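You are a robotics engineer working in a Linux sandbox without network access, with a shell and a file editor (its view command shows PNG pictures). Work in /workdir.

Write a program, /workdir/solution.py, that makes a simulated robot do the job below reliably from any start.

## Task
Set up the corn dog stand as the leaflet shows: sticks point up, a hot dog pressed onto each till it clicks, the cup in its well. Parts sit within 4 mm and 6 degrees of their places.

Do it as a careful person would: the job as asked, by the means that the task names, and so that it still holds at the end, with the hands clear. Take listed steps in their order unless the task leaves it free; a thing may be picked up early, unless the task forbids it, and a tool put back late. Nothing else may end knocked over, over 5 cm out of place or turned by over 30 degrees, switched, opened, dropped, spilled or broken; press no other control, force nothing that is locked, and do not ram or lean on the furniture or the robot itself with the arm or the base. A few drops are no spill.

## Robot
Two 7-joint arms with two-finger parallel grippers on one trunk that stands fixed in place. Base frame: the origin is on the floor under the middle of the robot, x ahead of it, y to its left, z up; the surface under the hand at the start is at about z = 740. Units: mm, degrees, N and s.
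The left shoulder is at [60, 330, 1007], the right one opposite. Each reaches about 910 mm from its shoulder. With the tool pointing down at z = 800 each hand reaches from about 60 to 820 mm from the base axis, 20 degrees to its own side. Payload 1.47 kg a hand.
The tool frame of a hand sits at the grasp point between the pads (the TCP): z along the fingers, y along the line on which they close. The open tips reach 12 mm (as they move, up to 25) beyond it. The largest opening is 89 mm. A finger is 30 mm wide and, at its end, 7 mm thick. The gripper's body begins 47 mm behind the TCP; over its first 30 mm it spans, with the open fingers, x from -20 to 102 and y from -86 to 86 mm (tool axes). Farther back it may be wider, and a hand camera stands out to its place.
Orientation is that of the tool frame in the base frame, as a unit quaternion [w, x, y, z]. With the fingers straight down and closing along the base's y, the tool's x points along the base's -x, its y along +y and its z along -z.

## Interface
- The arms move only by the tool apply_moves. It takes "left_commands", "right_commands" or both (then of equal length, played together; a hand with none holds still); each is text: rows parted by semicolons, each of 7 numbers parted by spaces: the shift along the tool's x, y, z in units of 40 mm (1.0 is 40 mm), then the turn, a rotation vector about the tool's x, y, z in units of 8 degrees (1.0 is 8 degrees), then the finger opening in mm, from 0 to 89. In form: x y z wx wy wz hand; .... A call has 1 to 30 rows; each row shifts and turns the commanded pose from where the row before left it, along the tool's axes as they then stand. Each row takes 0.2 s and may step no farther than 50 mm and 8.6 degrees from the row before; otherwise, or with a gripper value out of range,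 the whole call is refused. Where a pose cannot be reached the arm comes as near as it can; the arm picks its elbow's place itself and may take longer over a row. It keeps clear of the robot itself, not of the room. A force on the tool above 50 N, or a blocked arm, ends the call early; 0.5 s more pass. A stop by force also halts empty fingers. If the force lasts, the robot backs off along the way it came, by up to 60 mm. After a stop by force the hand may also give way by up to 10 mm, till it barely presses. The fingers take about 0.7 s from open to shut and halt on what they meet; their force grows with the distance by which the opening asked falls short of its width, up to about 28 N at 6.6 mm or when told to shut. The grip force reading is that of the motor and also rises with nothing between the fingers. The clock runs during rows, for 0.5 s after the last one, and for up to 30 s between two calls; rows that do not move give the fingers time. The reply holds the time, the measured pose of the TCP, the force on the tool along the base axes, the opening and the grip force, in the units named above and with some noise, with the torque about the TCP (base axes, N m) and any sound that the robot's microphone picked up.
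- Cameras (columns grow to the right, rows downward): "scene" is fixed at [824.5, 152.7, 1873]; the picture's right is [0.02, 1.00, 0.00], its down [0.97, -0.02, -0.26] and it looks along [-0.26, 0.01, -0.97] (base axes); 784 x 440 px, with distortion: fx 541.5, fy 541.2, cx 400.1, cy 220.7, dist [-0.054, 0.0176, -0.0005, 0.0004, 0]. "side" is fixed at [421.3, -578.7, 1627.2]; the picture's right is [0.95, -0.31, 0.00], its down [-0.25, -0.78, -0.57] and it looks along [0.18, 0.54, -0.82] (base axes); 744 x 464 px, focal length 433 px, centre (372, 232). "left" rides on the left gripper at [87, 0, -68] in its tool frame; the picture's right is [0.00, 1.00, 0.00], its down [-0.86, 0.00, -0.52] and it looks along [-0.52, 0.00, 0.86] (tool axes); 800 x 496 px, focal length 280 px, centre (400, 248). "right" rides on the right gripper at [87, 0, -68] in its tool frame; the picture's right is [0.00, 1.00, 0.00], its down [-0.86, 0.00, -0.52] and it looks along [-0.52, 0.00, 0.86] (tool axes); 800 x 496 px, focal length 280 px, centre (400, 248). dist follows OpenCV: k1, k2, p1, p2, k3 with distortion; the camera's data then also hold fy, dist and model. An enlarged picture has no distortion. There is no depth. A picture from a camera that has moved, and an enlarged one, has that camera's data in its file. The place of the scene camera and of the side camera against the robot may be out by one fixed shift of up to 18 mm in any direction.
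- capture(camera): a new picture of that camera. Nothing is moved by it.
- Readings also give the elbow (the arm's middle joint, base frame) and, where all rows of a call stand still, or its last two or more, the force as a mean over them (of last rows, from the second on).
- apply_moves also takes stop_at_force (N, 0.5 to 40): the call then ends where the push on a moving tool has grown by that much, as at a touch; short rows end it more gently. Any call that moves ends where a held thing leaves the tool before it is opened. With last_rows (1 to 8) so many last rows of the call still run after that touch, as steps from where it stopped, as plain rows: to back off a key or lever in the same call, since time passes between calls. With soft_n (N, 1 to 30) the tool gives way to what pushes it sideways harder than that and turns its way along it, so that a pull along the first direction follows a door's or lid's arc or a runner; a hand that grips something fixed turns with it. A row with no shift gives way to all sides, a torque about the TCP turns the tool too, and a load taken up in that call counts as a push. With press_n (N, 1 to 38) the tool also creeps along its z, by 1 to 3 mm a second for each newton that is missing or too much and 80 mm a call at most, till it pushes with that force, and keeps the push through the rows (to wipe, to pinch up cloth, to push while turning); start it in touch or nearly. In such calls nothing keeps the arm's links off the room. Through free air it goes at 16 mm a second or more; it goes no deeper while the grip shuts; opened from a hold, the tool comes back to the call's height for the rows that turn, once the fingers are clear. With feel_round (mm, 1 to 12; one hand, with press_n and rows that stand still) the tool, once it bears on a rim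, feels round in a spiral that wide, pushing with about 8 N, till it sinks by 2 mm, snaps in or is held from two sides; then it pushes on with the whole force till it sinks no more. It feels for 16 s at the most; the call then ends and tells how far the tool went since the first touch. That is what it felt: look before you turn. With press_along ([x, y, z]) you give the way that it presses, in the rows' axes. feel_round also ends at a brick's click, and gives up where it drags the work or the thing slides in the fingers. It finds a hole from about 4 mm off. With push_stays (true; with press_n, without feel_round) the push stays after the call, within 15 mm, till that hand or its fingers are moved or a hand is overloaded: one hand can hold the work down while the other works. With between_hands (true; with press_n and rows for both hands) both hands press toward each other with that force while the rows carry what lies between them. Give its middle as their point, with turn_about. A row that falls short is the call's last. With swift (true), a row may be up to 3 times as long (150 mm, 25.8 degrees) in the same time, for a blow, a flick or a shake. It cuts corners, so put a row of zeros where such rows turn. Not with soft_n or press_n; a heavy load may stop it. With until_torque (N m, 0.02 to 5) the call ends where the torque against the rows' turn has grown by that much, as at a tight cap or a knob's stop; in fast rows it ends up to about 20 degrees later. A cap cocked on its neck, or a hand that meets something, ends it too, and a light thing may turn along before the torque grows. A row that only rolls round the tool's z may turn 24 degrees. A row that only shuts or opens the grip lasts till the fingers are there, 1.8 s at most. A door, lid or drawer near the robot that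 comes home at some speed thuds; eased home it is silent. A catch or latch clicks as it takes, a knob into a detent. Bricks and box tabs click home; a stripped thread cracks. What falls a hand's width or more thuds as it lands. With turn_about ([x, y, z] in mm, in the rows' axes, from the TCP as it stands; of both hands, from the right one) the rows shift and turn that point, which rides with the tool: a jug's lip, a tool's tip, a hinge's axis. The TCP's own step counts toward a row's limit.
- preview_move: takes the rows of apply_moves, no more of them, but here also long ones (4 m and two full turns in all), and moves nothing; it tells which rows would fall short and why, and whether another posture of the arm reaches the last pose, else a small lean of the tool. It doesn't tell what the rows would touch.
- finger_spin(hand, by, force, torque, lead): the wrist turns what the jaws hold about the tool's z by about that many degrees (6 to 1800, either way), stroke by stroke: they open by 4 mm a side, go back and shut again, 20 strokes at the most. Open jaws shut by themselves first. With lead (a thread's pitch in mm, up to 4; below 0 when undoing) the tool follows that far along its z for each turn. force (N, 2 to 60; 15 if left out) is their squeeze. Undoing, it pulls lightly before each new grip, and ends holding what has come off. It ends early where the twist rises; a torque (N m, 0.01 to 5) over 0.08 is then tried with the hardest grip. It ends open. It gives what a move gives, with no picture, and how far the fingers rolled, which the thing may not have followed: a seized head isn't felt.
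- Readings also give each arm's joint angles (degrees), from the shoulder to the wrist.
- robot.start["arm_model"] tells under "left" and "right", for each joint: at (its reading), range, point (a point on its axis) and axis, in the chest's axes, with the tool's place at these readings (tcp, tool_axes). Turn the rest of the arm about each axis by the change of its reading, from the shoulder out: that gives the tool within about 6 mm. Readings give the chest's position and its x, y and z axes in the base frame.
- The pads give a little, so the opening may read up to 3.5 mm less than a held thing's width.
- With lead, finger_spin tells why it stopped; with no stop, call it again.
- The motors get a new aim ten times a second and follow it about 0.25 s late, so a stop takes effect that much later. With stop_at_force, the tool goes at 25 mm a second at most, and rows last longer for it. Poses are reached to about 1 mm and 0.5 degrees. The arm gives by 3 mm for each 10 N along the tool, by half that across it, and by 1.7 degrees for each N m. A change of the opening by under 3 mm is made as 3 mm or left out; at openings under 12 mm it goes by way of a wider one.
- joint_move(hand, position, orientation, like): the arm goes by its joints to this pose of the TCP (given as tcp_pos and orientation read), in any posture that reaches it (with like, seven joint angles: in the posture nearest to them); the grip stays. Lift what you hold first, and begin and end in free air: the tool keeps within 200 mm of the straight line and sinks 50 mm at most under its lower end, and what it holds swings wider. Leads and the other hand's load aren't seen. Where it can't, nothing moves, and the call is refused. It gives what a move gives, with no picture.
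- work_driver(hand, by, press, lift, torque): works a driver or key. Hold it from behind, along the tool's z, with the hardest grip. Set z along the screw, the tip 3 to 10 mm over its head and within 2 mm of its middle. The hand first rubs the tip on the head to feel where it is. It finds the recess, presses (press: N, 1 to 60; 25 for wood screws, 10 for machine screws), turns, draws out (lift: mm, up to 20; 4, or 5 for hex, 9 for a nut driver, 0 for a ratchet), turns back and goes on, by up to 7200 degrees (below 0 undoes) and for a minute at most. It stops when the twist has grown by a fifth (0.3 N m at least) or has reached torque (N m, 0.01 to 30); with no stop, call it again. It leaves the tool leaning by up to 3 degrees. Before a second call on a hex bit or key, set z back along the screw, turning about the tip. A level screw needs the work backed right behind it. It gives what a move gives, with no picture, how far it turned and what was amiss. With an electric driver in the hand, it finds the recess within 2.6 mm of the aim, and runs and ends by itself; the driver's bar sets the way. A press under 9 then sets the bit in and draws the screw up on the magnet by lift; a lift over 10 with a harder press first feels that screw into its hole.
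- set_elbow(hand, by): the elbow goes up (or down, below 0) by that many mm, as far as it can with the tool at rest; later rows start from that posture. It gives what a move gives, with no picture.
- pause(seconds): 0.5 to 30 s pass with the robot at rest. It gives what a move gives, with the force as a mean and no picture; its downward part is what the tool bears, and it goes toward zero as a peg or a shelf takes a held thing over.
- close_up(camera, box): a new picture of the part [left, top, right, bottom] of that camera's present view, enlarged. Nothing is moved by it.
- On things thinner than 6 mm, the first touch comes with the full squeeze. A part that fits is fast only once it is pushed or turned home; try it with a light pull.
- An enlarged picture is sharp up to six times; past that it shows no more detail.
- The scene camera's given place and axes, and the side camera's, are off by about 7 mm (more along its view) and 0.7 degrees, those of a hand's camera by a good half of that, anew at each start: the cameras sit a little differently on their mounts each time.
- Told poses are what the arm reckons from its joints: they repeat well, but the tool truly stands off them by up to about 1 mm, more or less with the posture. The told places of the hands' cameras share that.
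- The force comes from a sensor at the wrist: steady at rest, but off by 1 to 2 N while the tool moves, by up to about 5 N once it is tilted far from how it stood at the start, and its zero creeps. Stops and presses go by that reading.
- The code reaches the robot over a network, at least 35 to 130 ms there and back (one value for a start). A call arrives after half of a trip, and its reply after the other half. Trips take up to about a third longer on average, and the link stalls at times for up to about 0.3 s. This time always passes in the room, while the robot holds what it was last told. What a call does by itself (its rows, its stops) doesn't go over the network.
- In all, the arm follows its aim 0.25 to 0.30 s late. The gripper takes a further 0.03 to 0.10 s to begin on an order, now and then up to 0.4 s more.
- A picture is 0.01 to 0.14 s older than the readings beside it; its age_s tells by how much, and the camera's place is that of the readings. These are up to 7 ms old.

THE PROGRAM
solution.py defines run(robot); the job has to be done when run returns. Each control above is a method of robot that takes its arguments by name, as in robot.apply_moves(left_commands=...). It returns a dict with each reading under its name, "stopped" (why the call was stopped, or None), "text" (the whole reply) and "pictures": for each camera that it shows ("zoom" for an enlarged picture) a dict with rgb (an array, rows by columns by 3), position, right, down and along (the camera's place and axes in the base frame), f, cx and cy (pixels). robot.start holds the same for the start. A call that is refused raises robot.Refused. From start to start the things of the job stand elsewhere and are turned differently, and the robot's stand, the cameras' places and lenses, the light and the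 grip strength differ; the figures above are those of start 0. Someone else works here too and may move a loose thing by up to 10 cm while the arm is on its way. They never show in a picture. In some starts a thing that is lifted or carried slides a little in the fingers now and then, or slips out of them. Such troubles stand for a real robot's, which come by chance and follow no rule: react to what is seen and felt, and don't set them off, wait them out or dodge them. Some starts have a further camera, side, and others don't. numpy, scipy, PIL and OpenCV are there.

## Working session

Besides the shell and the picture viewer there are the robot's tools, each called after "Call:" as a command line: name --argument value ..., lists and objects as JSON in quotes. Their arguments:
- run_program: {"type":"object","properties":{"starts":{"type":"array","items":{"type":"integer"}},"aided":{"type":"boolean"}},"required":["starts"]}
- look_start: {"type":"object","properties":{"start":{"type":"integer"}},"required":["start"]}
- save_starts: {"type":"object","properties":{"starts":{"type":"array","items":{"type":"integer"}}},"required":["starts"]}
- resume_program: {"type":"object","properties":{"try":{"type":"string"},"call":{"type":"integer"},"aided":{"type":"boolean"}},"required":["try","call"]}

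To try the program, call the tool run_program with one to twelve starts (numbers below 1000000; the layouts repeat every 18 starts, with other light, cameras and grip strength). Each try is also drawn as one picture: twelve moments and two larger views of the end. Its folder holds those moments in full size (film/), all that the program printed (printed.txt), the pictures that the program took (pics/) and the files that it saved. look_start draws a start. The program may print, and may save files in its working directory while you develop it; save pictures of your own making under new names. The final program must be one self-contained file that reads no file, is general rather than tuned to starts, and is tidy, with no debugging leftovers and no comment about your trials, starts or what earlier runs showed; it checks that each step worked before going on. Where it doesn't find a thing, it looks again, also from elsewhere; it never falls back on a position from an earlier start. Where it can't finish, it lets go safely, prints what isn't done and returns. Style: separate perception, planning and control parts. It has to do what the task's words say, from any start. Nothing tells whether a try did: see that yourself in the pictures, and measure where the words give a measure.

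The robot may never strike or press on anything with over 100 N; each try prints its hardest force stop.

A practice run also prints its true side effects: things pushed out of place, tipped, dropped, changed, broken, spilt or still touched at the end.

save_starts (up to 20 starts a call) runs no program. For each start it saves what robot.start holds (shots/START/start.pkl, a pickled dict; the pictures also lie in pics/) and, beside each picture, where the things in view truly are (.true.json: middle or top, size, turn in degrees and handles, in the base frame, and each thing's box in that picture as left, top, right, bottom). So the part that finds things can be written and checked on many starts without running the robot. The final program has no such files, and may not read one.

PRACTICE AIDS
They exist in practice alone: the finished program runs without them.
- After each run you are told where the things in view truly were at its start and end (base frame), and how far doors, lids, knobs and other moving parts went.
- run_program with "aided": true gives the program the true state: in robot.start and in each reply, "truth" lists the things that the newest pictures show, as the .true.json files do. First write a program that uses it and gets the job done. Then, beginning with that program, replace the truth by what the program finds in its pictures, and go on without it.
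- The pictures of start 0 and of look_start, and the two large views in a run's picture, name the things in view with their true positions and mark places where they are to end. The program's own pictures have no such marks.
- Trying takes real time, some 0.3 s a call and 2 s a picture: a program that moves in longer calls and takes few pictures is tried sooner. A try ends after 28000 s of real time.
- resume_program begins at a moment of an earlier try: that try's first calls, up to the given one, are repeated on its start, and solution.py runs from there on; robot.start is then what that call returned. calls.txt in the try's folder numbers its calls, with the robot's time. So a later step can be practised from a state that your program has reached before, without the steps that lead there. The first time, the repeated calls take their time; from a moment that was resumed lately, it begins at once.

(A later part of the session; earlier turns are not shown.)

```bash
cd /workdir && wc -l src/*.py dev/*.py && cat src/a_head.py src/b_see.py
```

```text
   260 src/a_head.py
   247 src/b_see.py
   156 src/b_see2.py
   187 src/b_see3.py
   199 src/c_plan.py
   336 src/d_plan2.py
   107 src/e_control.py
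   305 src/f_job.py
   322 src/g_job2.py
    71 dev/aided1.py
     2 dev/all.py
    61 dev/base.py
    15 dev/grid.py
    34 dev/kin.py
    57 dev/lib.py
    71 dev/log.py
    10 dev/mont.py
    24 dev/p1.py
    20 dev/p2.py
    32 dev/p3.py
    27 dev/p4.py
    28 dev/p4x.py
    19 dev/p5.py
    92 dev/p6.py
    31 dev/p7.py
    18 dev/plantest.py
    32 dev/reach.py
    57 dev/rep.py
     9 dev/t1.py
    13 dev/t2.py
    26 dev/t3.py
    13 dev/t4.py
    24 dev/t5.py
    11 dev/t6.py
    13 dev/t7.py
    23 dev/truth.py
  2952 total
"""Set up the corn dog stand: six sticks into the block, a hot dog onto each, the cup into its well.

Units are mm, N and radians unless a name says otherwise; places are in the robot's base frame.
The file has five parts: geometry, perception, planning, control and the job itself.
"""
import copy
import itertools
from dataclasses import dataclass, field

import cv2
import numpy as np
from scipy import ndimage
from scipy.optimize import least_squares
from scipy.spatial.transform import Rotation

# ======================================================================================
# Geometry: the parts' dimensions and small helpers
# ======================================================================================

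UP = np.array([0.0, 0.0, 1.0])
HANDS = ("left", "right")
NOMINAL_TABLE_Z = 740.0

BLOCK_SIZE = (360.0, 100.0, 36.0)
HOLES = range(6)
HOLE_OFFSETS = -155.0 + 46.0 * np.array(HOLES)  # along the block, from its middle toward the well
HOLE_RADIUS, HOLE_DEPTH, CHAMFER = 3.5, 30.0, 2.0
HOT_DOG_RISE = 56.5                           # of a hot dog's foot over the block, once it has clicked
WELL_OFFSET, WELL_RADIUS, WELL_DEPTH = 137.0, 29.6, 24.0


@dataclass(frozen=True)
class Kind:
    """A kind of round part."""
    name: str
    radius: float
    length: float
    opening: float        # finger opening for taking it and for letting it go
    profile: tuple        # (distance from the foot, radius) along its outside

    def radius_at(self, distances):
        return np.interp(distances, *np.array(self.profile).T)


STICK = Kind("stick", 2.9, 150.0, 20.0, ((0, 2.6), (0.6, 2.9), (138, 2.9), (150, 0.8)))
HOT_DOG = Kind("hot dog", 10.8, 125.0, 30.0,
               ((0, 5.5), (0.4, 6.9), (1.6, 8.2), (3.5, 9.3), (5.9, 10.1), (8.7, 10.65), (11.8, 10.8),
                (114, 10.8), (116.8, 10.5), (119.5, 9.4), (121.8, 7.7), (123.5, 5.4), (124.6, 2.8), (125, 0)))
CUP = Kind("cup", 29.0, 130.0, 67.0, ((0, 29), (130, 29)))
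CUP_MOUTH = 27.5                              # its inner radius


@dataclass(frozen=True)
class Tray:
    """A plate with two notched rails across which six parts lie."""
    length: float
    width: float
    plate: float          # thickness of the plate
    rail_offset: float    # from the middle line to the middle of a rail
    rail_floor: float     # height of the rails
    rail_top: float       # height of the pegs on them
    part_height: float    # height of the axis of a part in its notches


STICK_REST = Tray(260.0, 110.0, 6.0, 42.0, 18.0, 22.0, 21.0)
RIBBED_BOARD = Tray(270.0, 140.0, 6.0, 38.0, 9.5, 21.0, 20.3)
TRAY_OF = {STICK: STICK_REST, HOT_DOG: RIBBED_BOARD}
RAIL_WIDTH = 10.0
NOTCH_OFFSETS = 43.0 * (np.arange(6) - 2.5)
LEAFLET_WIDTH, LEAFLET_DEPTH, LEAFLET_HEIGHT = 430.0, 160.0, 267.0
LEAFLET_SLANT = np.hypot(LEAFLET_DEPTH, LEAFLET_HEIGHT)


def unit(vector):
    vector = np.asarray(vector, float)
    return vector / np.linalg.norm(vector, axis=-1, keepdims=True)


def heading(angle):
    return np.array([np.cos(angle), np.sin(angle), 0.0])


def bearing(vector):
    return float(np.arctan2(vector[1], vector[0]))


def turn(rotation_vector):
    return Rotation.from_rotvec(rotation_vector).as_matrix()


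def axes_from(z_axis, x_hint):
    """The rotation matrix with this z axis and its x axis nearest to the hint."""
    z = unit(z_axis)
    x = unit(np.asarray(x_hint, float) - z * np.dot(x_hint, z))
    return np.column_stack([x, np.cross(z, x), z])


def angle_between(a, b):
    return float(np.arccos(np.clip(np.dot(unit(a), unit(b)), -1.0, 1.0)))


def turn_between(axes, other):
    return float(np.arccos(np.clip((np.trace(axes.T @ other) - 1) / 2, -1.0, 1.0)))


def level(vector):
    return np.asarray(vector, float) * [1.0, 1.0, 0.0]


@dataclass(frozen=True, eq=False)
class Pose:
    """A frame: its origin and its axes as columns."""
    p: np.ndarray
    R: np.ndarray

    def to_base(self, points):
        return np.asarray(points, float) @ self.R.T + self.p

    def to_local(self, points):
        return (np.asarray(points, float) - self.p) @ self.R

    def shifted(self, shift):
        return Pose(self.p + shift, self.R)

    def __matmul__(self, other):
        return Pose(self.to_base(other.p), self.R @ other.R)

    def inverse(self):
        return Pose(-self.p @ self.R, self.R.T)


def flat_pose(x, y, z, yaw):
    return Pose(np.array([x, y, z], float), turn(UP * yaw))


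def lies_within(pose, size, point):
    return bool((np.abs(pose.to_local(point)[:2]) < np.array(size) / 2).all())


def leaflet_face(leaflet):
    """The middle of the leaflet's face: z up its slope, x toward its back."""
    slope = np.array([LEAFLET_DEPTH, 0.0, LEAFLET_HEIGHT])
    return leaflet @ Pose(slope / 2, axes_from(slope, [1, 0, 0]))


@dataclass(frozen=True, eq=False)
class Part:
    """A round part: its foot (the end that goes down) and the axis from there to its head."""
    kind: Kind
    foot: np.ndarray
    axis: np.ndarray
    girth: float = 1.0    # how thick it looks, against its kind; a squeezed hot dog is slimmer

    def at(self, distance):
        return self.foot + np.multiply.outer(distance, self.axis)

    @property
    def middle(self):
        return self.at(self.kind.length / 2)

    @property
    def head(self):
        return self.at(self.kind.length)

    def moved(self, pose):
        return Part(self.kind, pose.to_base(self.foot), pose.R @ self.axis, self.girth)

    def reversed(self):
        return Part(self.kind, self.head, -self.axis, self.girth)

    def motion_to(self, other):
        """The least motion that lays this part onto the other."""
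        axes = Rotation.align_vectors([other.axis], [self.axis])[0].as_matrix()
        return Pose(other.middle - axes @ self.middle, axes)

    def distance_to(self, other):
        return float(max(np.linalg.norm(self.foot - other.foot), np.linalg.norm(self.head - other.head)))

    def hides(self, eye, points, margin=0.7):
        """Which of the points lie behind the part, seen from the eye."""
        start, rays = eye - self.foot, points - eye
        height, climbs = start @ self.axis, rays @ self.axis + 1e-9
        start, rays = start - height * self.axis, rays - np.outer(climbs, self.axis)
        a, b = (rays ** 2).sum(1) + 1e-9, rays @ start
        root = np.sqrt(np.maximum(b ** 2 - a * (start @ start - (self.kind.radius + margin) ** 2), 0.0))
        ends = (np.array([[-margin], [self.kind.length + margin]]) - height) / climbs
        return (np.maximum((-b - root) / a, ends.min(0)).clip(0.0)
                < np.minimum((-b + root) / a, ends.max(0)).clip(None, 1.0))


@dataclass
class Scene:
    """What is known of the table."""
    table_z: float = NOMINAL_TABLE_Z
    block: Pose = None                             # middle of the top face, x toward the well
    trays: dict = field(default_factory=dict)      # Tray -> Pose on the table, x along the rails
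    leaflet: Pose = None                           # middle of its front foot, x toward its back
    cup: Part = None
    loose: list = field(default_factory=list)      # sticks and hot dogs that lie about
    sticks: dict = field(default_factory=dict)     # hole number -> the stick that stands in it
    hot_dogs: dict = field(default_factory=dict)   # hole number -> the hot dog on that stick
    doubt: float = 0.0                             # how far off all of these places may be

    def hole(self, number):
        return self.block.to_base([HOLE_OFFSETS[number], 0.0, 0.0])

    def well(self):
        return self.block.to_base([WELL_OFFSET, 0.0, 0.0])

    def goal(self, kind, number=None):
        """Where a part is to end."""
        if kind is CUP:
            return Part(CUP, self.well() - WELL_DEPTH * UP, UP)
        return Part(kind, self.hole(number) + (HOT_DOG_RISE if kind is HOT_DOG else -HOLE_DEPTH) * UP, UP)

    def on_block(self, point):
        return lies_within(self.block, BLOCK_SIZE[:2], point)

    def tray_under(self, point):
        for tray, pose in self.trays.items():
            if lies_within(pose, (tray.length, tray.width), point):
                return tray
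        return None

    def resting_height(self, kind, point):
        """How high the axis of a stick or hot dog is likely to be that lies at this place."""
        tray = self.tray_under(point)
        if tray is TRAY_OF[kind]:
            return self.table_z + tray.part_height
        return self.table_z + kind.radius + (tray.rail_top if tray else BLOCK_SIZE[2] * self.on_block(point))

    def in_notch(self, rod):
        tray = TRAY_OF[rod.kind]
        ends = self.trays[tray].to_local([rod.foot, rod.head])
        return abs(ends[:, 1].mean()) < 30.0 and np.abs(ends[:, :1] - NOTCH_OFFSETS).max(0).min() < 7.0

    def cup_is_in(self):
        return self.cup is not None and self.on_block(self.cup.foot)

    def move_block(self, pose):
        """Note that the block, with all that stands in it, is at this pose."""
        if self.block:
            motion = pose @ self.block.inverse()
            self.cup = self.cup.moved(motion) if self.cup_is_in() else self.cup
            for parts in (self.sticks, self.hot_dogs):
                parts.update({number: part.moved(motion) for number, part in parts.items()})
        self.block = pose

    def move_tray(self, tray, pose):
        """Note that the tray, with all that lies on it, is at this pose."""
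        if tray in self.trays:
            motion = pose @ self.trays[tray].inverse()
            self.loose = [part.moved(motion) if self.tray_under(part.middle) is tray else part
                          for part in self.loose]
        self.trays[tray] = pose

    def parts(self):
        cups = [self.cup] if self.cup else []
        return [*self.loose, *self.sticks.values(), *self.hot_dogs.values(), *cups]


# ======================================================================================
# Perception: pictures, outlines fitted to their edges, and the search for things
# ======================================================================================

def told_pose(picture):
    """Where the camera is said to be: axes right, down, along."""
    axes = np.column_stack([picture["right"], picture["down"], picture["along"]])
    return Pose(np.array(picture["position"], float), Rotation.from_matrix(axes).as_matrix())


class View:
    """A picture with the pinhole camera that took it."""

    def __init__(self, picture, pose):
        self.pose = pose
        self.focal = np.array([picture["f"], picture.get("fy", picture["f"])], float)
        self.centre = np.array([picture["cx"], picture["cy"]], float) - 0.5
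        rgb = np.ascontiguousarray(picture["rgb"])
        if np.any(picture.get("dist", 0)):
            lens = np.diag([*self.focal, 1.0])
            lens[:2, 2] = self.centre
            rgb = cv2.undistort(rgb, lens, np.array(picture["dist"], float))
        self.rgb = rgb.astype(np.float32)
        self.open = np.zeros(rgb.shape[:2], np.float32)     # 1 where nothing of the robot is in the way
        self.open[3:-3, 3:-3] = 1.0
        self.blockers = ()

    def project(self, points):
        local = self.pose.to_local(points)
        return self.centre + self.focal * local[..., :2] / np.maximum(local[..., 2:], 1e-3)

    def sees(self, points):
        seen = sample(self.open, self.project(points)) > 0.99
        for part in self.blockers:
            seen &= ~part.hides(self.pose.p, points)
        return seen

    def among(self, parts):
        """This view, with these parts hiding what lies behind them."""
        view = copy.copy(self)
        view.blockers = parts
        return view

    def without(self, *solids):
        """This view with what lies behind these solids, each given by points round it, left out."""
        view = copy.copy(self)
        view.open = self.open.copy()
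        for points in solids:
            if self.pose.to_local(points)[:, 2].min() > 2.0:
                hull = cv2.convexHull(np.rint(self.project(points).clip(-1e4, 1e4)).astype(np.int32))
                cv2.fillConvexPoly(view.open, hull, 0.0)
        return view


def ball_solids(centres, radii):
    directions = unit([d for d in itertools.product((-1, 0, 1), repeat=3) if any(d)])
    return centres[:, None] + 1.04 * radii[:, None, None] * directions


def part_solid(part, margin):
    ring = (part.kind.radius + margin) * circle(12) @ axes_from(part.axis, [0.6, 0.8, 0.1])[:, :2].T
    return np.vstack([part.at(-margin) + ring, part.at(part.kind.length + margin) + ring])


def box_solid(pose, size):
    return pose.to_base(np.array(list(itertools.product((-0.5, 0.5), repeat=3))) * size)


def leaflet_solid(leaflet, margin):
    return box_solid(leaflet_face(leaflet), [1.0, LEAFLET_WIDTH + 2 * margin, LEAFLET_SLANT + 2 * margin])


def sample(image, pixels):
    """Bilinear values of an image at pixels of any shape; 0 outside it."""
    flat = np.asarray(pixels, np.float32).reshape(-1, 2).clip(-1e4, 1e4)
    count = len(flat)
    grid = np.resize(flat, (count // 4096 + 1, min(count + 1, 4096), 2))
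    values = cv2.remap(image, grid, None, cv2.INTER_LINEAR)
    return values.reshape(-1, *image.shape[2:])[:count].reshape(np.shape(pixels)[:-1] + image.shape[2:])


def circle(count):
    angles = np.linspace(0.0, 2 * np.pi, count, endpoint=False)
    return np.column_stack([np.cos(angles), np.sin(angles)])


# ---- outlines: what the edges of a thing look like from an eye ------------------------

@dataclass
class Outline:
    """Points on visible edges, the edges' directions there, and which of the points show."""
    points: np.ndarray
    tangents: np.ndarray
    shown: np.ndarray

    @staticmethod
    def join(*outlines):
        return Outline(np.vstack([o.points for o in outlines]), np.vstack([o.tangents for o in outlines]),
                       np.concatenate([o.shown for o in outlines]))

    def moved(self, pose):
        return Outline(pose.to_base(self.points), self.tangents @ pose.R.T, self.shown)


def rectangle_outline(length, width, z, spacing=5.0):
    corners = np.array([[1, 1, 0], [-1, 1, 0], [-1, -1, 0], [1, -1, 0]]) * [length / 2, width / 2, 0] + z * UP
    sides = []
    for start, end in zip(corners, np.roll(corners, 1, 0)):
        points = np.linspace(start, end, int(np.linalg.norm(end - start) / spacing))[1:-1]
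        sides.append(Outline(points, np.tile(unit(end - start), (len(points), 1)), np.ones(len(points), bool)))
    return Outline.join(*sides)


def ring_outline(centre, radius, count):
    spokes = np.column_stack([circle(count), np.zeros(count)])
    return Outline(centre + radius * spokes, np.cross(UP, spokes), np.ones(count, bool))


def block_outline(block, eye, holes):
    """The edges of the block's top, of its well and of these holes."""
    eye = block.to_local(eye)
    edges = [rectangle_outline(*BLOCK_SIZE[:2], 0.0)]
    for offset, radius, count in [(WELL_OFFSET, WELL_RADIUS, 36), *((HOLE_OFFSETS[n], HOLE_RADIUS, 12) for n in holes)]:
        mouth = np.array([offset, 0.0, 0.0])
        throat = ring_outline(mouth - CHAMFER * UP, radius, count)
        exits = throat.points + (eye - throat.points) * CHAMFER / (eye[2] + CHAMFER)
        throat.shown = np.linalg.norm(exits - mouth, axis=1) < radius + CHAMFER - 0.3
        edges.append(throat)
    return Outline.join(*edges).moved(block)


def tray_outline(tray, pose, with_rails):
    """The edges of the tray's plate, and those of its rails."""
    rail = rectangle_outline(tray.length, RAIL_WIDTH, tray.rail_floor)
    rails = [rail.moved(flat_pose(0.0, way * tray.rail_offset, 0.0, 0.0)) for way in (1, -1) if with_rails]
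    return Outline.join(rectangle_outline(tray.length, tray.width, tray.plate), *rails).moved(pose)


def side_outline(part, eye, distances):
    """Both sides of a part, at these distances from its foot."""
    offset = eye - part.foot
    toward = offset - part.axis * (offset @ part.axis)
    cosine = min(part.kind.radius / np.linalg.norm(toward), 1.0)
    toward, side = cosine * unit(toward), np.sqrt(1 - cosine ** 2) * unit(np.cross(part.axis, toward))
    radii = part.girth * part.kind.radius_at(distances)[:, None]
    points = np.vstack([part.at(distances) + radii * (toward + way * side) for way in (1, -1)])
    return Outline(points, np.tile(part.axis, (len(points), 1)), np.ones(len(points), bool))


def end_outline(part, eye, way, count=11):
    """The silhouette round the part's foot (way -1) or head (way 1)."""
    ray = unit((part.head if way > 0 else part.foot) - eye)
    side = unit(np.cross(part.axis, ray))
    angles = np.linspace(-1.15, 1.15, count)[:, None]
    normals = way * np.cos(angles) * np.cross(ray, side) + np.sin(angles) * side
    along = normals @ part.axis
    spokes = normals - along[:, None] * part.axis
    across = np.maximum(np.linalg.norm(spokes, axis=1), 1e-6)
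    distances, radii = (np.array(part.kind.profile) * [1.0, part.girth]).T
    outermost = np.argmax(np.outer(along, distances) + np.outer(across, radii), 1)
    points = part.at(distances[outermost]) + spokes * (radii[outermost] / across)[:, None]
    return Outline(points, np.cross(normals, ray), np.ones(count, bool))


# ---- fitting an outline to the edges in pictures --------------------------------------

EDGE_CONTRAST = 2.0        # grey levels per pixel that count as an edge


def in_picture(view, outline):
    """The outline's pixels, its normals there, and which of its points can be seen."""
    pixels = view.project(outline.points)
    planes = np.cross(outline.tangents, outline.points - view.pose.p) @ view.pose.R
    return pixels, unit(planes[:, :2] + 1e-9), outline.shown & view.sees(outline.points)


def nearest_edges(view, pixels, normals, reach):
    """Along each normal, how far off the best edge within reach lies, and its contrast."""
    offsets = np.arange(-reach - 2.5, reach + 2.6, 0.5)
    lines = pixels[:, None] + offsets[:, None] * normals[:, None]
    beside = (normals[:, ::-1] * [1, -1])[:, None]
    colours = sum(sample(view.rgb, lines + step * beside) for step in (-1.0, 0.0, 1.0)) / 3
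    slope = 2 * np.sqrt((ndimage.gaussian_filter1d(colours, 1.6, 1, order=1) ** 2).mean(2))
    before, here, after = slope[:, 4:-6], slope[:, 5:-5], slope[:, 6:-4]
    offsets = offsets[5:-5]
    merit = here * np.exp(-(offsets / reach) ** 2) * ((here > before) & (here >= after))
    best = np.arange(len(pixels)), merit.argmax(1)
    bend = np.minimum(before - 2 * here + after, -1e-6)[best]
    offset = offsets[best[1]] + np.clip(0.25 * (before - after)[best] / bend, -0.25, 0.25)
    return offset, here[best] * (merit[best] > 0)


@dataclass
class Fit:
    values: np.ndarray
    seen: np.ndarray        # for each view and each point of the outline: could it be seen
    matched: np.ndarray     # and does an edge run through it

    def support(self, which=slice(None)):
        return self.matched[:, which].sum() / max(self.seen[:, which].sum(), 1)

    def merit(self):
        return 2 * self.matched.sum() - self.seen.sum()


def fit_outline(views, outline_of, spread, reaches, start=None):
    """The values for which outline_of(values, view) runs along the pictures' edges.

    The values are expected to be 0 give or take spread; edges are sought within each reach (pixels)
    in turn.
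    """
    spread = np.asarray(spread, float)
    values = np.zeros(len(spread)) if start is None else np.array(start, float)

    def pixels_at(trial):
        return np.vstack([view.project(outline_of(trial, view).points) for view in views])

    for reach in reaches:
        found = []
        for view in views:
            pixels, normals, seen = in_picture(view, outline_of(values, view))
            found.append((pixels, normals, seen, *nearest_edges(view, pixels, normals, reach)))
        pixels, normals, seen, offsets, contrast = (np.concatenate(column) for column in zip(*found))
        steps = np.diag(spread * 1e-3)
        slopes = np.column_stack([((pixels_at(values + step) - pixels) * normals).sum(1) for step in steps]) * 1e3
        trust = seen * np.clip(contrast / EDGE_CONTRAST - 0.5, 0.0, 1.0)
        change, misfit = np.zeros(len(spread)), offsets
        for tolerance in np.geomspace(reach, max(0.5, reach / 6), 6):
            weights = trust / (1 + (misfit / tolerance) ** 2) ** 2
            normal = slopes.T @ (weights[:, None] * slopes) + np.eye(len(spread))
            change = np.linalg.solve(normal, slopes.T @ (weights * offsets) - values / spread)
            misfit = offsets - slopes @ change
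        values = values + change * spread
    slack = 1.0 if len(views) == 1 else 1.5      # views from different postures agree a little less
    matched = seen & (contrast > EDGE_CONTRAST) & (np.abs(misfit) < slack)
    return Fit(values, seen.reshape(len(views), -1), matched.reshape(len(views), -1))


def nudge(values):
    """The small motion with this shift and this rotation vector."""
    return Pose(np.asarray(values[:3], float), turn(values[3:6]))


def slid(pose, values):
    """The level pose shifted along its own x, y and z and turned about its z."""
    return pose @ flat_pose(*values[:4])
```

```bash
cd /workdir && cat src/b_see2.py src/b_see3.py
```

```text
# ---- finding things anywhere on the table, by their colours and shapes ----------------

# Middle and half range of brightness, red against green, and blue against both, all as
# logarithms and taken against the table's own.
WOOD = ((0.60, -0.08, -0.07), (0.42, 0.19, 0.19))
PALE_WOOD = ((0.70, -0.14, 0.02), (0.50, 0.19, 0.25))
BLUE = ((0.10, -0.60, 0.85), (0.70, 0.38, 0.45))
WHITE = ((0.70, -0.19, 0.25), (0.58, 0.16, 0.17))
RED = ((-0.15, 0.48, -0.45), (0.70, 0.28, 0.40))
GREY = ((0.00, -0.22, 0.30), (1.40, 0.15, 0.20))
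COLOUR_OF = {STICK: PALE_WOOD, HOT_DOG: RED}

CELL = 2.0
TABLE_GRID = np.stack(np.meshgrid(np.arange(260.0, 1060.0, CELL), np.arange(-660.0, 660.0, CELL),
                                  indexing="ij"), -1)


def at_height(places, z):
    return np.concatenate([places, np.full_like(places[..., :1], z)], -1)


def likeness(view, colour, table_z):
    """For each pixel, how well it has this colour: 0 to 1."""
    red, green, blue = cv2.split(np.log(cv2.GaussianBlur(view.rgb, (0, 0), 0.6) + 8.0))
    tints = cv2.merge([(red + green + blue) / 3, red - green, blue - (red + green) / 2])
    table = at_height(TABLE_GRID[70:280:4, 100:-100:4].reshape(-1, 2), table_z)
    table_tint = np.median(sample(tints, view.project(table[view.sees(table)])), 0)
    off = ((tints - table_tint - np.float32(colour[0])) / np.float32(colour[1])) ** 2
    return np.exp(-(off * off).sum(2))


class TopView:
    """A picture of one value per pixel, laid onto a level plane over the table."""

    BORDER = 150        # cells; templates reach no farther

    def __init__(self, view, image, z):
        laid = sample(image * view.open, view.project(at_height(TABLE_GRID, z)))
        self.cells = np.pad(laid, self.BORDER)

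    def mean(self, template, yaw=0.0):
        """For each place, the mean value at the template's points, with it laid there at this yaw."""
        rows, columns = TABLE_GRID.shape[:2]
        offsets = np.rint(template @ turn(UP * yaw)[:2, :2].T / CELL).astype(int) + self.BORDER
        total = np.zeros((rows, columns), np.float32)
        for i, j in offsets:
            total += self.cells[i:i + rows, j:j + columns]
        return total / len(offsets)


def lattice(xs, ys):
    return np.array([(x, y) for x in xs for y in ys], float)


def frame_points(length, width, along=8, across=3):
    """Points round a rectangle."""
    x, y = length / 2, width / 2
    return np.vstack([lattice(np.linspace(-x, x, along), (-y, y)),
                      lattice((-x, x), np.linspace(-y, y, across + 2)[1:-1])])


def best_places(score_at, yaws, count=1, footprint=(60.0, 60.0)):
    """The highest peaks of score_at(yaw) over places and yaws, as (score, x, y, yaw), best first."""
    best = np.full(TABLE_GRID.shape[:2], -np.inf, np.float32)
    best_yaw = np.zeros_like(best)
    for yaw in yaws:
        score = score_at(yaw)
        best_yaw[score > best] = yaw
        best = np.maximum(best, score)
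    peaks = []
    for _ in range(count):
        cell = np.unravel_index(best.argmax(), best.shape)
        peaks.append((float(best[cell]), *TABLE_GRID[cell], float(best_yaw[cell])))
        offsets = (TABLE_GRID - TABLE_GRID[cell]) @ turn(UP * best_yaw[cell])[:2, :2]
        best[(np.abs(offsets) < footprint).all(2)] = -np.inf
    return peaks


def find_block(view, table_z):
    """The block's pose, or None."""
    length, width, height = BLOCK_SIZE
    z = table_z + height
    wood = TopView(view, likeness(view, WOOD, table_z), z)
    inside, outside = frame_points(length - 14, width - 14), frame_points(length + 50, width + 50)
    (score, x, y, yaw), = best_places(lambda yaw: wood.mean(inside, yaw) - wood.mean(outside, yaw),
                                      np.radians(np.arange(0, 180, 3)))
    if score < 0.5:
        return None
    fits = []
    for guess in (flat_pose(x, y, z, yaw), flat_pose(x, y, z, yaw + np.pi)):
        fit = fit_outline([view], lambda values, _: block_outline(slid(guess, values), view.pose.p, []),
                          [8, 8, 12, 0.05], (6, 3, 2))
        fits.append((fit.merit(), slid(guess, fit.values * [1, 1, 0, 1])))
    return max(fits, key=lambda fit: fit[0])[1]


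def find_tray(view, tray, table_z):
    """The tray's pose, or None."""
    colours = {STICK_REST: (BLUE,), RIBBED_BOARD: (WHITE, RED)}[tray]
    own = TopView(view, sum(likeness(view, colour, table_z) for colour in colours).clip(0, 1),
                  table_z + tray.plate)
    inside = frame_points(tray.length - 12, tray.width - 12, 12, 4)
    outside = frame_points(tray.length + 36, tray.width + 36, 12, 4)
    (score, x, y, yaw), = best_places(lambda yaw: own.mean(inside, yaw) - own.mean(outside, yaw),
                                      np.radians(np.arange(0, 180, 3)))
    return flat_pose(x, y, table_z, yaw) if score > 0.5 else None


def find_leaflet(view, table_z):
    """The leaflet's pose, or None. It faces the robot and leans away from it."""
    white = likeness(view, WHITE, table_z)
    strips = []
    for share, sign in ((-0.07, -1), (0.06, 1), (0.5, 1), (0.94, 1), (1.07, -1)):
        x, y = share * LEAFLET_DEPTH, LEAFLET_WIDTH / 2
        layer = TopView(view, white, table_z + share * LEAFLET_HEIGHT)
        strips.append((layer, lattice([x], np.linspace(12 - y, y - 12, 8)), sign / (2.5 + sign / 2)))
        if sign > 0:
            strips += [(layer, lattice([x], (12 - y, y - 12)), 0.2), (layer, lattice([x], (-y - 14, y + 14)), -0.2)]
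    (score, x, y, yaw), = best_places(
        lambda yaw: sum(weight * layer.mean(points, yaw) for layer, points, weight in strips),
        np.radians(np.arange(-45, 46, 3)))
    return flat_pose(x, y, table_z, yaw) if score > 0.6 else None


def find_rods(view, kind, table_z, z, count=9):
    """Sticks or hot dogs that lie at about this height, as (score, part); either end may be the foot."""
    top = TopView(view, likeness(view, COLOUR_OF[kind], table_z), z)
    half, flank = kind.length / 2, kind.radius + 5.0
    stretches = [np.linspace(6 - half, -4, 7), np.linspace(4, half - 6, 7)]
    beyond = np.array([-14.0, -7.0, 7.0, 14.0]) + [-half, -half, half, half]
    core = (-0.6 * kind.radius, 0.6 * kind.radius) if kind is HOT_DOG else (0.0,)

    def ridge(xs, yaw):
        flanks = [top.mean(lattice(xs, [y]), yaw) for y in (-flank, flank)]
        return top.mean(lattice(xs, core), yaw) - np.maximum(*flanks)

    def score_at(yaw):
        return np.minimum(*(ridge(xs, yaw) for xs in stretches)) - 0.6 * ridge(beyond, yaw).clip(0)

    peaks = best_places(score_at, np.radians(np.arange(0, 180, 2)), count, (half, kind.radius + 7.0))
    return [(score, Part(kind, np.array([x, y, z]) - half * heading(yaw), heading(yaw)))
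            for score, x, y, yaw in peaks if score > 0.15]


def find_cups(view, table_z, count=3):
    """Where the standing cup may be, as (score, part): its mouth is a disc of plain grey."""
    grey = likeness(view, GREY, table_z)
    dark_grey = grey * (1 - likeness(view, WHITE, table_z))
    plain, dark = (TopView(view, image, table_z + CUP.length) for image in (grey, dark_grey))
    disc = np.vstack([radius * circle(count) for radius, count in ((8, 4), (17, 10), (25, 16))])
    score = (0.5 * plain.mean(disc) + 0.5 * dark.mean(25 * circle(24))
             - 0.7 * dark.mean(37 * circle(24)) - 0.3 * plain.mean(37 * circle(24)))
    return [(score, Part(CUP, np.array([x, y, table_z]), UP))
            for score, x, y, _ in best_places(lambda _: score, [0.0], count, (40.0, 40.0)) if score > 0.25]


# ---- measuring things whose place is roughly known ------------------------------------

def seen_through(view, correction):
    """How things seem moved in this view if its camera truly stands off by this correction."""
    return view.pose @ correction.inverse() @ view.pose.inverse()


def calibrate_mount(views, block, height_spread):
    """From views of the block out of different postures: the mount's correction, the block, the support."""
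    def outline_of(values, view):
        return block_outline(seen_through(view, nudge(values[4:])) @ slid(block, values), view.pose.p, HOLES)

    fit = fit_outline(views, outline_of, [10, 10, height_spread, 0.05, 4, 4, 8, 0.01, 0.01, 0.01],
                      (14, 8, 4, 2, 2))
    return nudge(fit.values[4:]), slid(block, fit.values), fit.support()


def calibrate_fixed_camera(view, seen_block, scene):
    """The true pose of a fixed camera, to which the block, now measured, seemed to be at seen_block."""
    view = copy.copy(view)
    view.pose = view.pose.shifted(scene.block.p - seen_block.p)
    outline = Outline.join(block_outline(scene.block, view.pose.p, []),
                           *(tray_outline(tray, pose, False) for tray, pose in scene.trays.items()))
    fit = fit_outline([view], lambda values, _: outline.moved(seen_through(view, nudge(values))),
                      [15, 15, 15, 0.012, 0.012, 0.012], (5, 3, 2, 2))
    return view.pose @ nudge(fit.values)


def measure_block(view, block, holes):
    """The block's pose, and the share of its edges that are seen there."""
    fit = fit_outline([view], lambda values, _: block_outline(slid(block, values), view.pose.p, holes),
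                      [3.0, 3.0, 0.02, 0.015], (8, 4, 2, 2))
    return slid(block, fit.values), fit.support()


def measure_tray(view, tray, pose):
    starts = [[x, y, 0.0, 0.0] for x in (-5.0, 5.0) for y in (-5.0, 0.0, 5.0)]
    fit = max((fit_outline([view], lambda values, _: tray_outline(tray, slid(pose, values), tray is STICK_REST),
                           [8, 8, 0.1, 0.05], (6, 4, 2, 2), start) for start in starts), key=Fit.merit)
    return slid(pose, fit.values)


def part_outline(part, eye, floor=-np.inf):
    """What shows of a part above the floor: both sides, its foot, and its head or rim."""
    sides = side_outline(part, eye, np.linspace(3.0, part.kind.length - 3.0, 37))
    if part.kind is CUP:
        head = ring_outline(np.zeros(3), CUP_MOUTH, 60).moved(Pose(part.head, axes_from(part.axis, [1, 0.1, 0])))
    else:
        head = end_outline(part, eye, 1)
    outline = Outline.join(sides, end_outline(part, eye, -1), head)
    outline.shown = outline.points[:, 2] > floor
    return outline


SIDES, ENDS, FOOT, HEAD = slice(0, 74), slice(74, None), slice(74, 85), slice(85, None)   # of those points


class PartFitter:
    """Fits a part to views by six values: shifts across it, sideways and along it, turns about the
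    first two of these ways (at the pivot, a distance from its foot), and a change of its girth."""

    def __init__(self, views, part, pivot=None, across=(0.3, 0.1, 1.0), floor=-np.inf):
        self.views, self.part, self.floor = views, part, floor
        pivot = part.kind.length / 2 if pivot is None else pivot
        self.frame = Pose(part.at(pivot), axes_from(part.axis, across))

    def part_at(self, values):
        part = self.part.moved(self.frame @ nudge([*values[:5], 0.0]) @ self.frame.inverse())
        return Part(part.kind, part.foot, part.axis, part.girth + values[5])

    def outline_at(self, values, view):
        return part_outline(self.part_at(values), view.pose.p, self.floor)

    def fit(self, spread, reaches, starts=(None,)):
        """The part and its fit; of several starts, the one that ends best."""
        fit = max((fit_outline(self.views, self.outline_at, spread, reaches, start) for start in starts),
                  key=Fit.merit)
        return self.part_at(fit.values), fit

    def likeliest(self, guesses, count, reach=3.0):
        """The guesses with the most outline points that have an edge within reach."""
        def evidence(values):
            total = 0.0
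            for view in self.views:
                pixels, normals, seen = in_picture(view, self.outline_at(values, view))
                contrast = nearest_edges(view, pixels, normals, reach)[1]
                total += (np.clip(contrast / EDGE_CONTRAST - 1.0, -1.0, 1.0) * seen).sum()
            return total

        return sorted(guesses, key=evidence, reverse=True)[:count]


def guesses_round(centres, **steps):
    """All ways of adding the steps, given by the names of a part's six values, to the centres."""
    names = ("across", "sideways", "along", "swing", "tilt", "girth")
    grid = np.array(list(itertools.product(*(steps.get(name, [0.0]) for name in names))))
    return [np.asarray(centre) + offset for centre in centres for offset in grid]


def fitter_in_hand(views, part, tool):
    """A fitter for a part that may have slid along the pads and turned between them."""
    return PartFitter(views, part, (tool.p - part.foot) @ part.axis, np.cross(tool.R[:, 1], part.axis))


def check_in_hand(view, part, tool):
    """The held part as the hand's own camera shows it, and whether it sits where it was thought to."""
    fitter, spread = fitter_in_hand([view], part, tool), np.array([0.5, 1.0, 1.5, 0.004, 0.004, 0.05])
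    centred = fitter.fit(spread * [0.01, 1, 0.01, 1, 0.01, 1], (4, 2))[1].values
    starts = fitter.likeliest(guesses_round([centred], along=np.arange(-6.0, 6.1, 0.75)), 2, 1.5)
    found, fit = fitter.fit(spread, (2, 2), starts)
    moved = np.abs(view.project([found.foot, found.head]) - view.project([part.foot, part.head]))[:, 1].max()
    return found, moved < 2.5 and min(fit.support(SIDES), fit.support(ENDS)) > 0.6


def measure_in_hand(own_view, side_view, part, tool):
    """The held part after it has slid or turned, or None."""
    both = fitter_in_hand([own_view, side_view], part, tool)
    starts = fitter_in_hand([side_view], part, tool).likeliest(
        guesses_round([np.zeros(6)], across=np.arange(-15.0, 15.1, 2.5), tilt=np.radians(np.arange(-44, 45, 2))), 5)
    starts = both.likeliest(guesses_round(starts, along=np.arange(-30.0, 30.1, 2.0)), 6)
    found, fit = both.fit([8.0, 1.0, 15.0, 0.005, 0.4, 0.05], (4, 3, 2, 2), starts)
    return found if fit.support() > 0.55 else None


def fit_lying(view, rod, within):
    fitter = PartFitter([view], rod, across=UP)
    starts = fitter.likeliest(guesses_round([np.zeros(6)], sideways=np.arange(-3.0, 3.1, 1.5),
                                            swing=np.radians([-2, 0, 2])), 2)
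    starts = [fitter.fit([0.3, 3.0, 0.01, 0.03, 0.003, 0.03], (4, 2), starts)[1].values]
    starts = fitter.likeliest(guesses_round(starts, along=np.arange(-within, within + 0.1, 1.0)), 3, 2.0)
    return fitter.fit([0.3, 3.0, within, 0.03, 0.003, 0.03], (3, 2, 2), starts)


def measure_lying(view, rod, within):
    """The stick or hot dog that lies at this guess's height and within so many mm of it, or None."""
    found, fit = fit_lying(view, rod, within)
    return found if fit.support(SIDES) > 0.7 and fit.support(ENDS) > 0.45 else None


def measure_stray(views, rod):
    """The stick or hot dog that lies at any height and slant where the first view shows this guess, or None."""
    fits = []
    for guess in (rod, rod.reversed()):
        fitter = PartFitter(views, guess, across=views[0].pose.p - guess.middle)
        starts = fitter.likeliest(guesses_round([np.zeros(6)], across=np.arange(-30.0, 45.0, 3.0),
                                                tilt=np.radians(np.arange(-24, 25, 3))), 4)
        starts = fitter.likeliest(guesses_round(starts, along=np.arange(-20.0, 20.1, 2.0)), 4)
        fits.append(fitter.fit([20.0, 4.0, 10.0, 0.05, 0.2, 0.03], (4, 3, 2, 2), starts))
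    found, fit = max(fits, key=lambda pair: pair[1].merit())
    return found if fit.support(SIDES) > 0.65 and fit.support(ENDS) > 0.45 else None


def foot_evidence(view, rod):
    """Above 1 if the rod's foot is plainly its blunt or bored end, below -1 if its head is."""
    if rod.kind is STICK:
        return (fit_lying(view, rod, 12.0)[1].merit() - fit_lying(view, rod.reversed(), 12.0)[1].merit()) / 12
    return (bore_evidence(view, rod) - bore_evidence(view, rod.reversed())) / 0.15


def bore_evidence(view, hot_dog):
    """Above 0 if the foot shows a dark bore, below 0 if it faces the camera and shows none."""
    spokes = circle(12) @ axes_from(hot_dog.axis, [0.3, 0.1, 1.0])[:, :2].T
    bore, skin = (hot_dog.at(depth) + radius * spokes for depth, radius in ((0.0, 2.0), (1.5, 7.5)))
    if unit(view.pose.p - hot_dog.foot) @ hot_dog.axis > -0.5 or not view.sees(skin).all():
        return 0.0
    bore, skin = (np.median(sample(view.rgb[..., 0], view.project(ring))) for ring in (bore, skin))
    return float(0.65 - bore / max(skin, 1.0))


def measure_standing(views, part, block):
    """The stick, or the hot dog on it, that leans a little about its hole; None if it isn't there."""
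    top = block.p[2]
    fitter = PartFitter(views, part, top - HOLE_DEPTH / 2 - part.foot[2], level(views[0].pose.R[:, 2]), top + 1)
    leans = np.linspace(-0.045, 0.045, 7)
    starts = fitter.likeliest(guesses_round([np.zeros(6)], swing=leans, tilt=leans), 3)
    found, fit = fitter.fit([0.5, 0.5, 0.3 if part.kind is STICK else 1.0, 0.025, 0.025, 0.03], (4, 3, 2, 2), starts)
    return found if fit.support(SIDES) > 0.58 and fit.support(ENDS) > 0.55 else None


def measure_cup(views, cup, within):
    """The upright cup that stands within so many mm of this guess, or None."""
    fitter, steps = PartFitter(views, cup), np.arange(-within, within + 0.1, 2.5)
    starts = fitter.likeliest(guesses_round([np.zeros(6)], across=steps, sideways=steps), 3)
    found, fit = fitter.fit([within, within, 0.5, 0.002, 0.002, 0.001], (4, 3, 2, 2), starts)
    return found if fit.support(HEAD) > 0.55 else None
```

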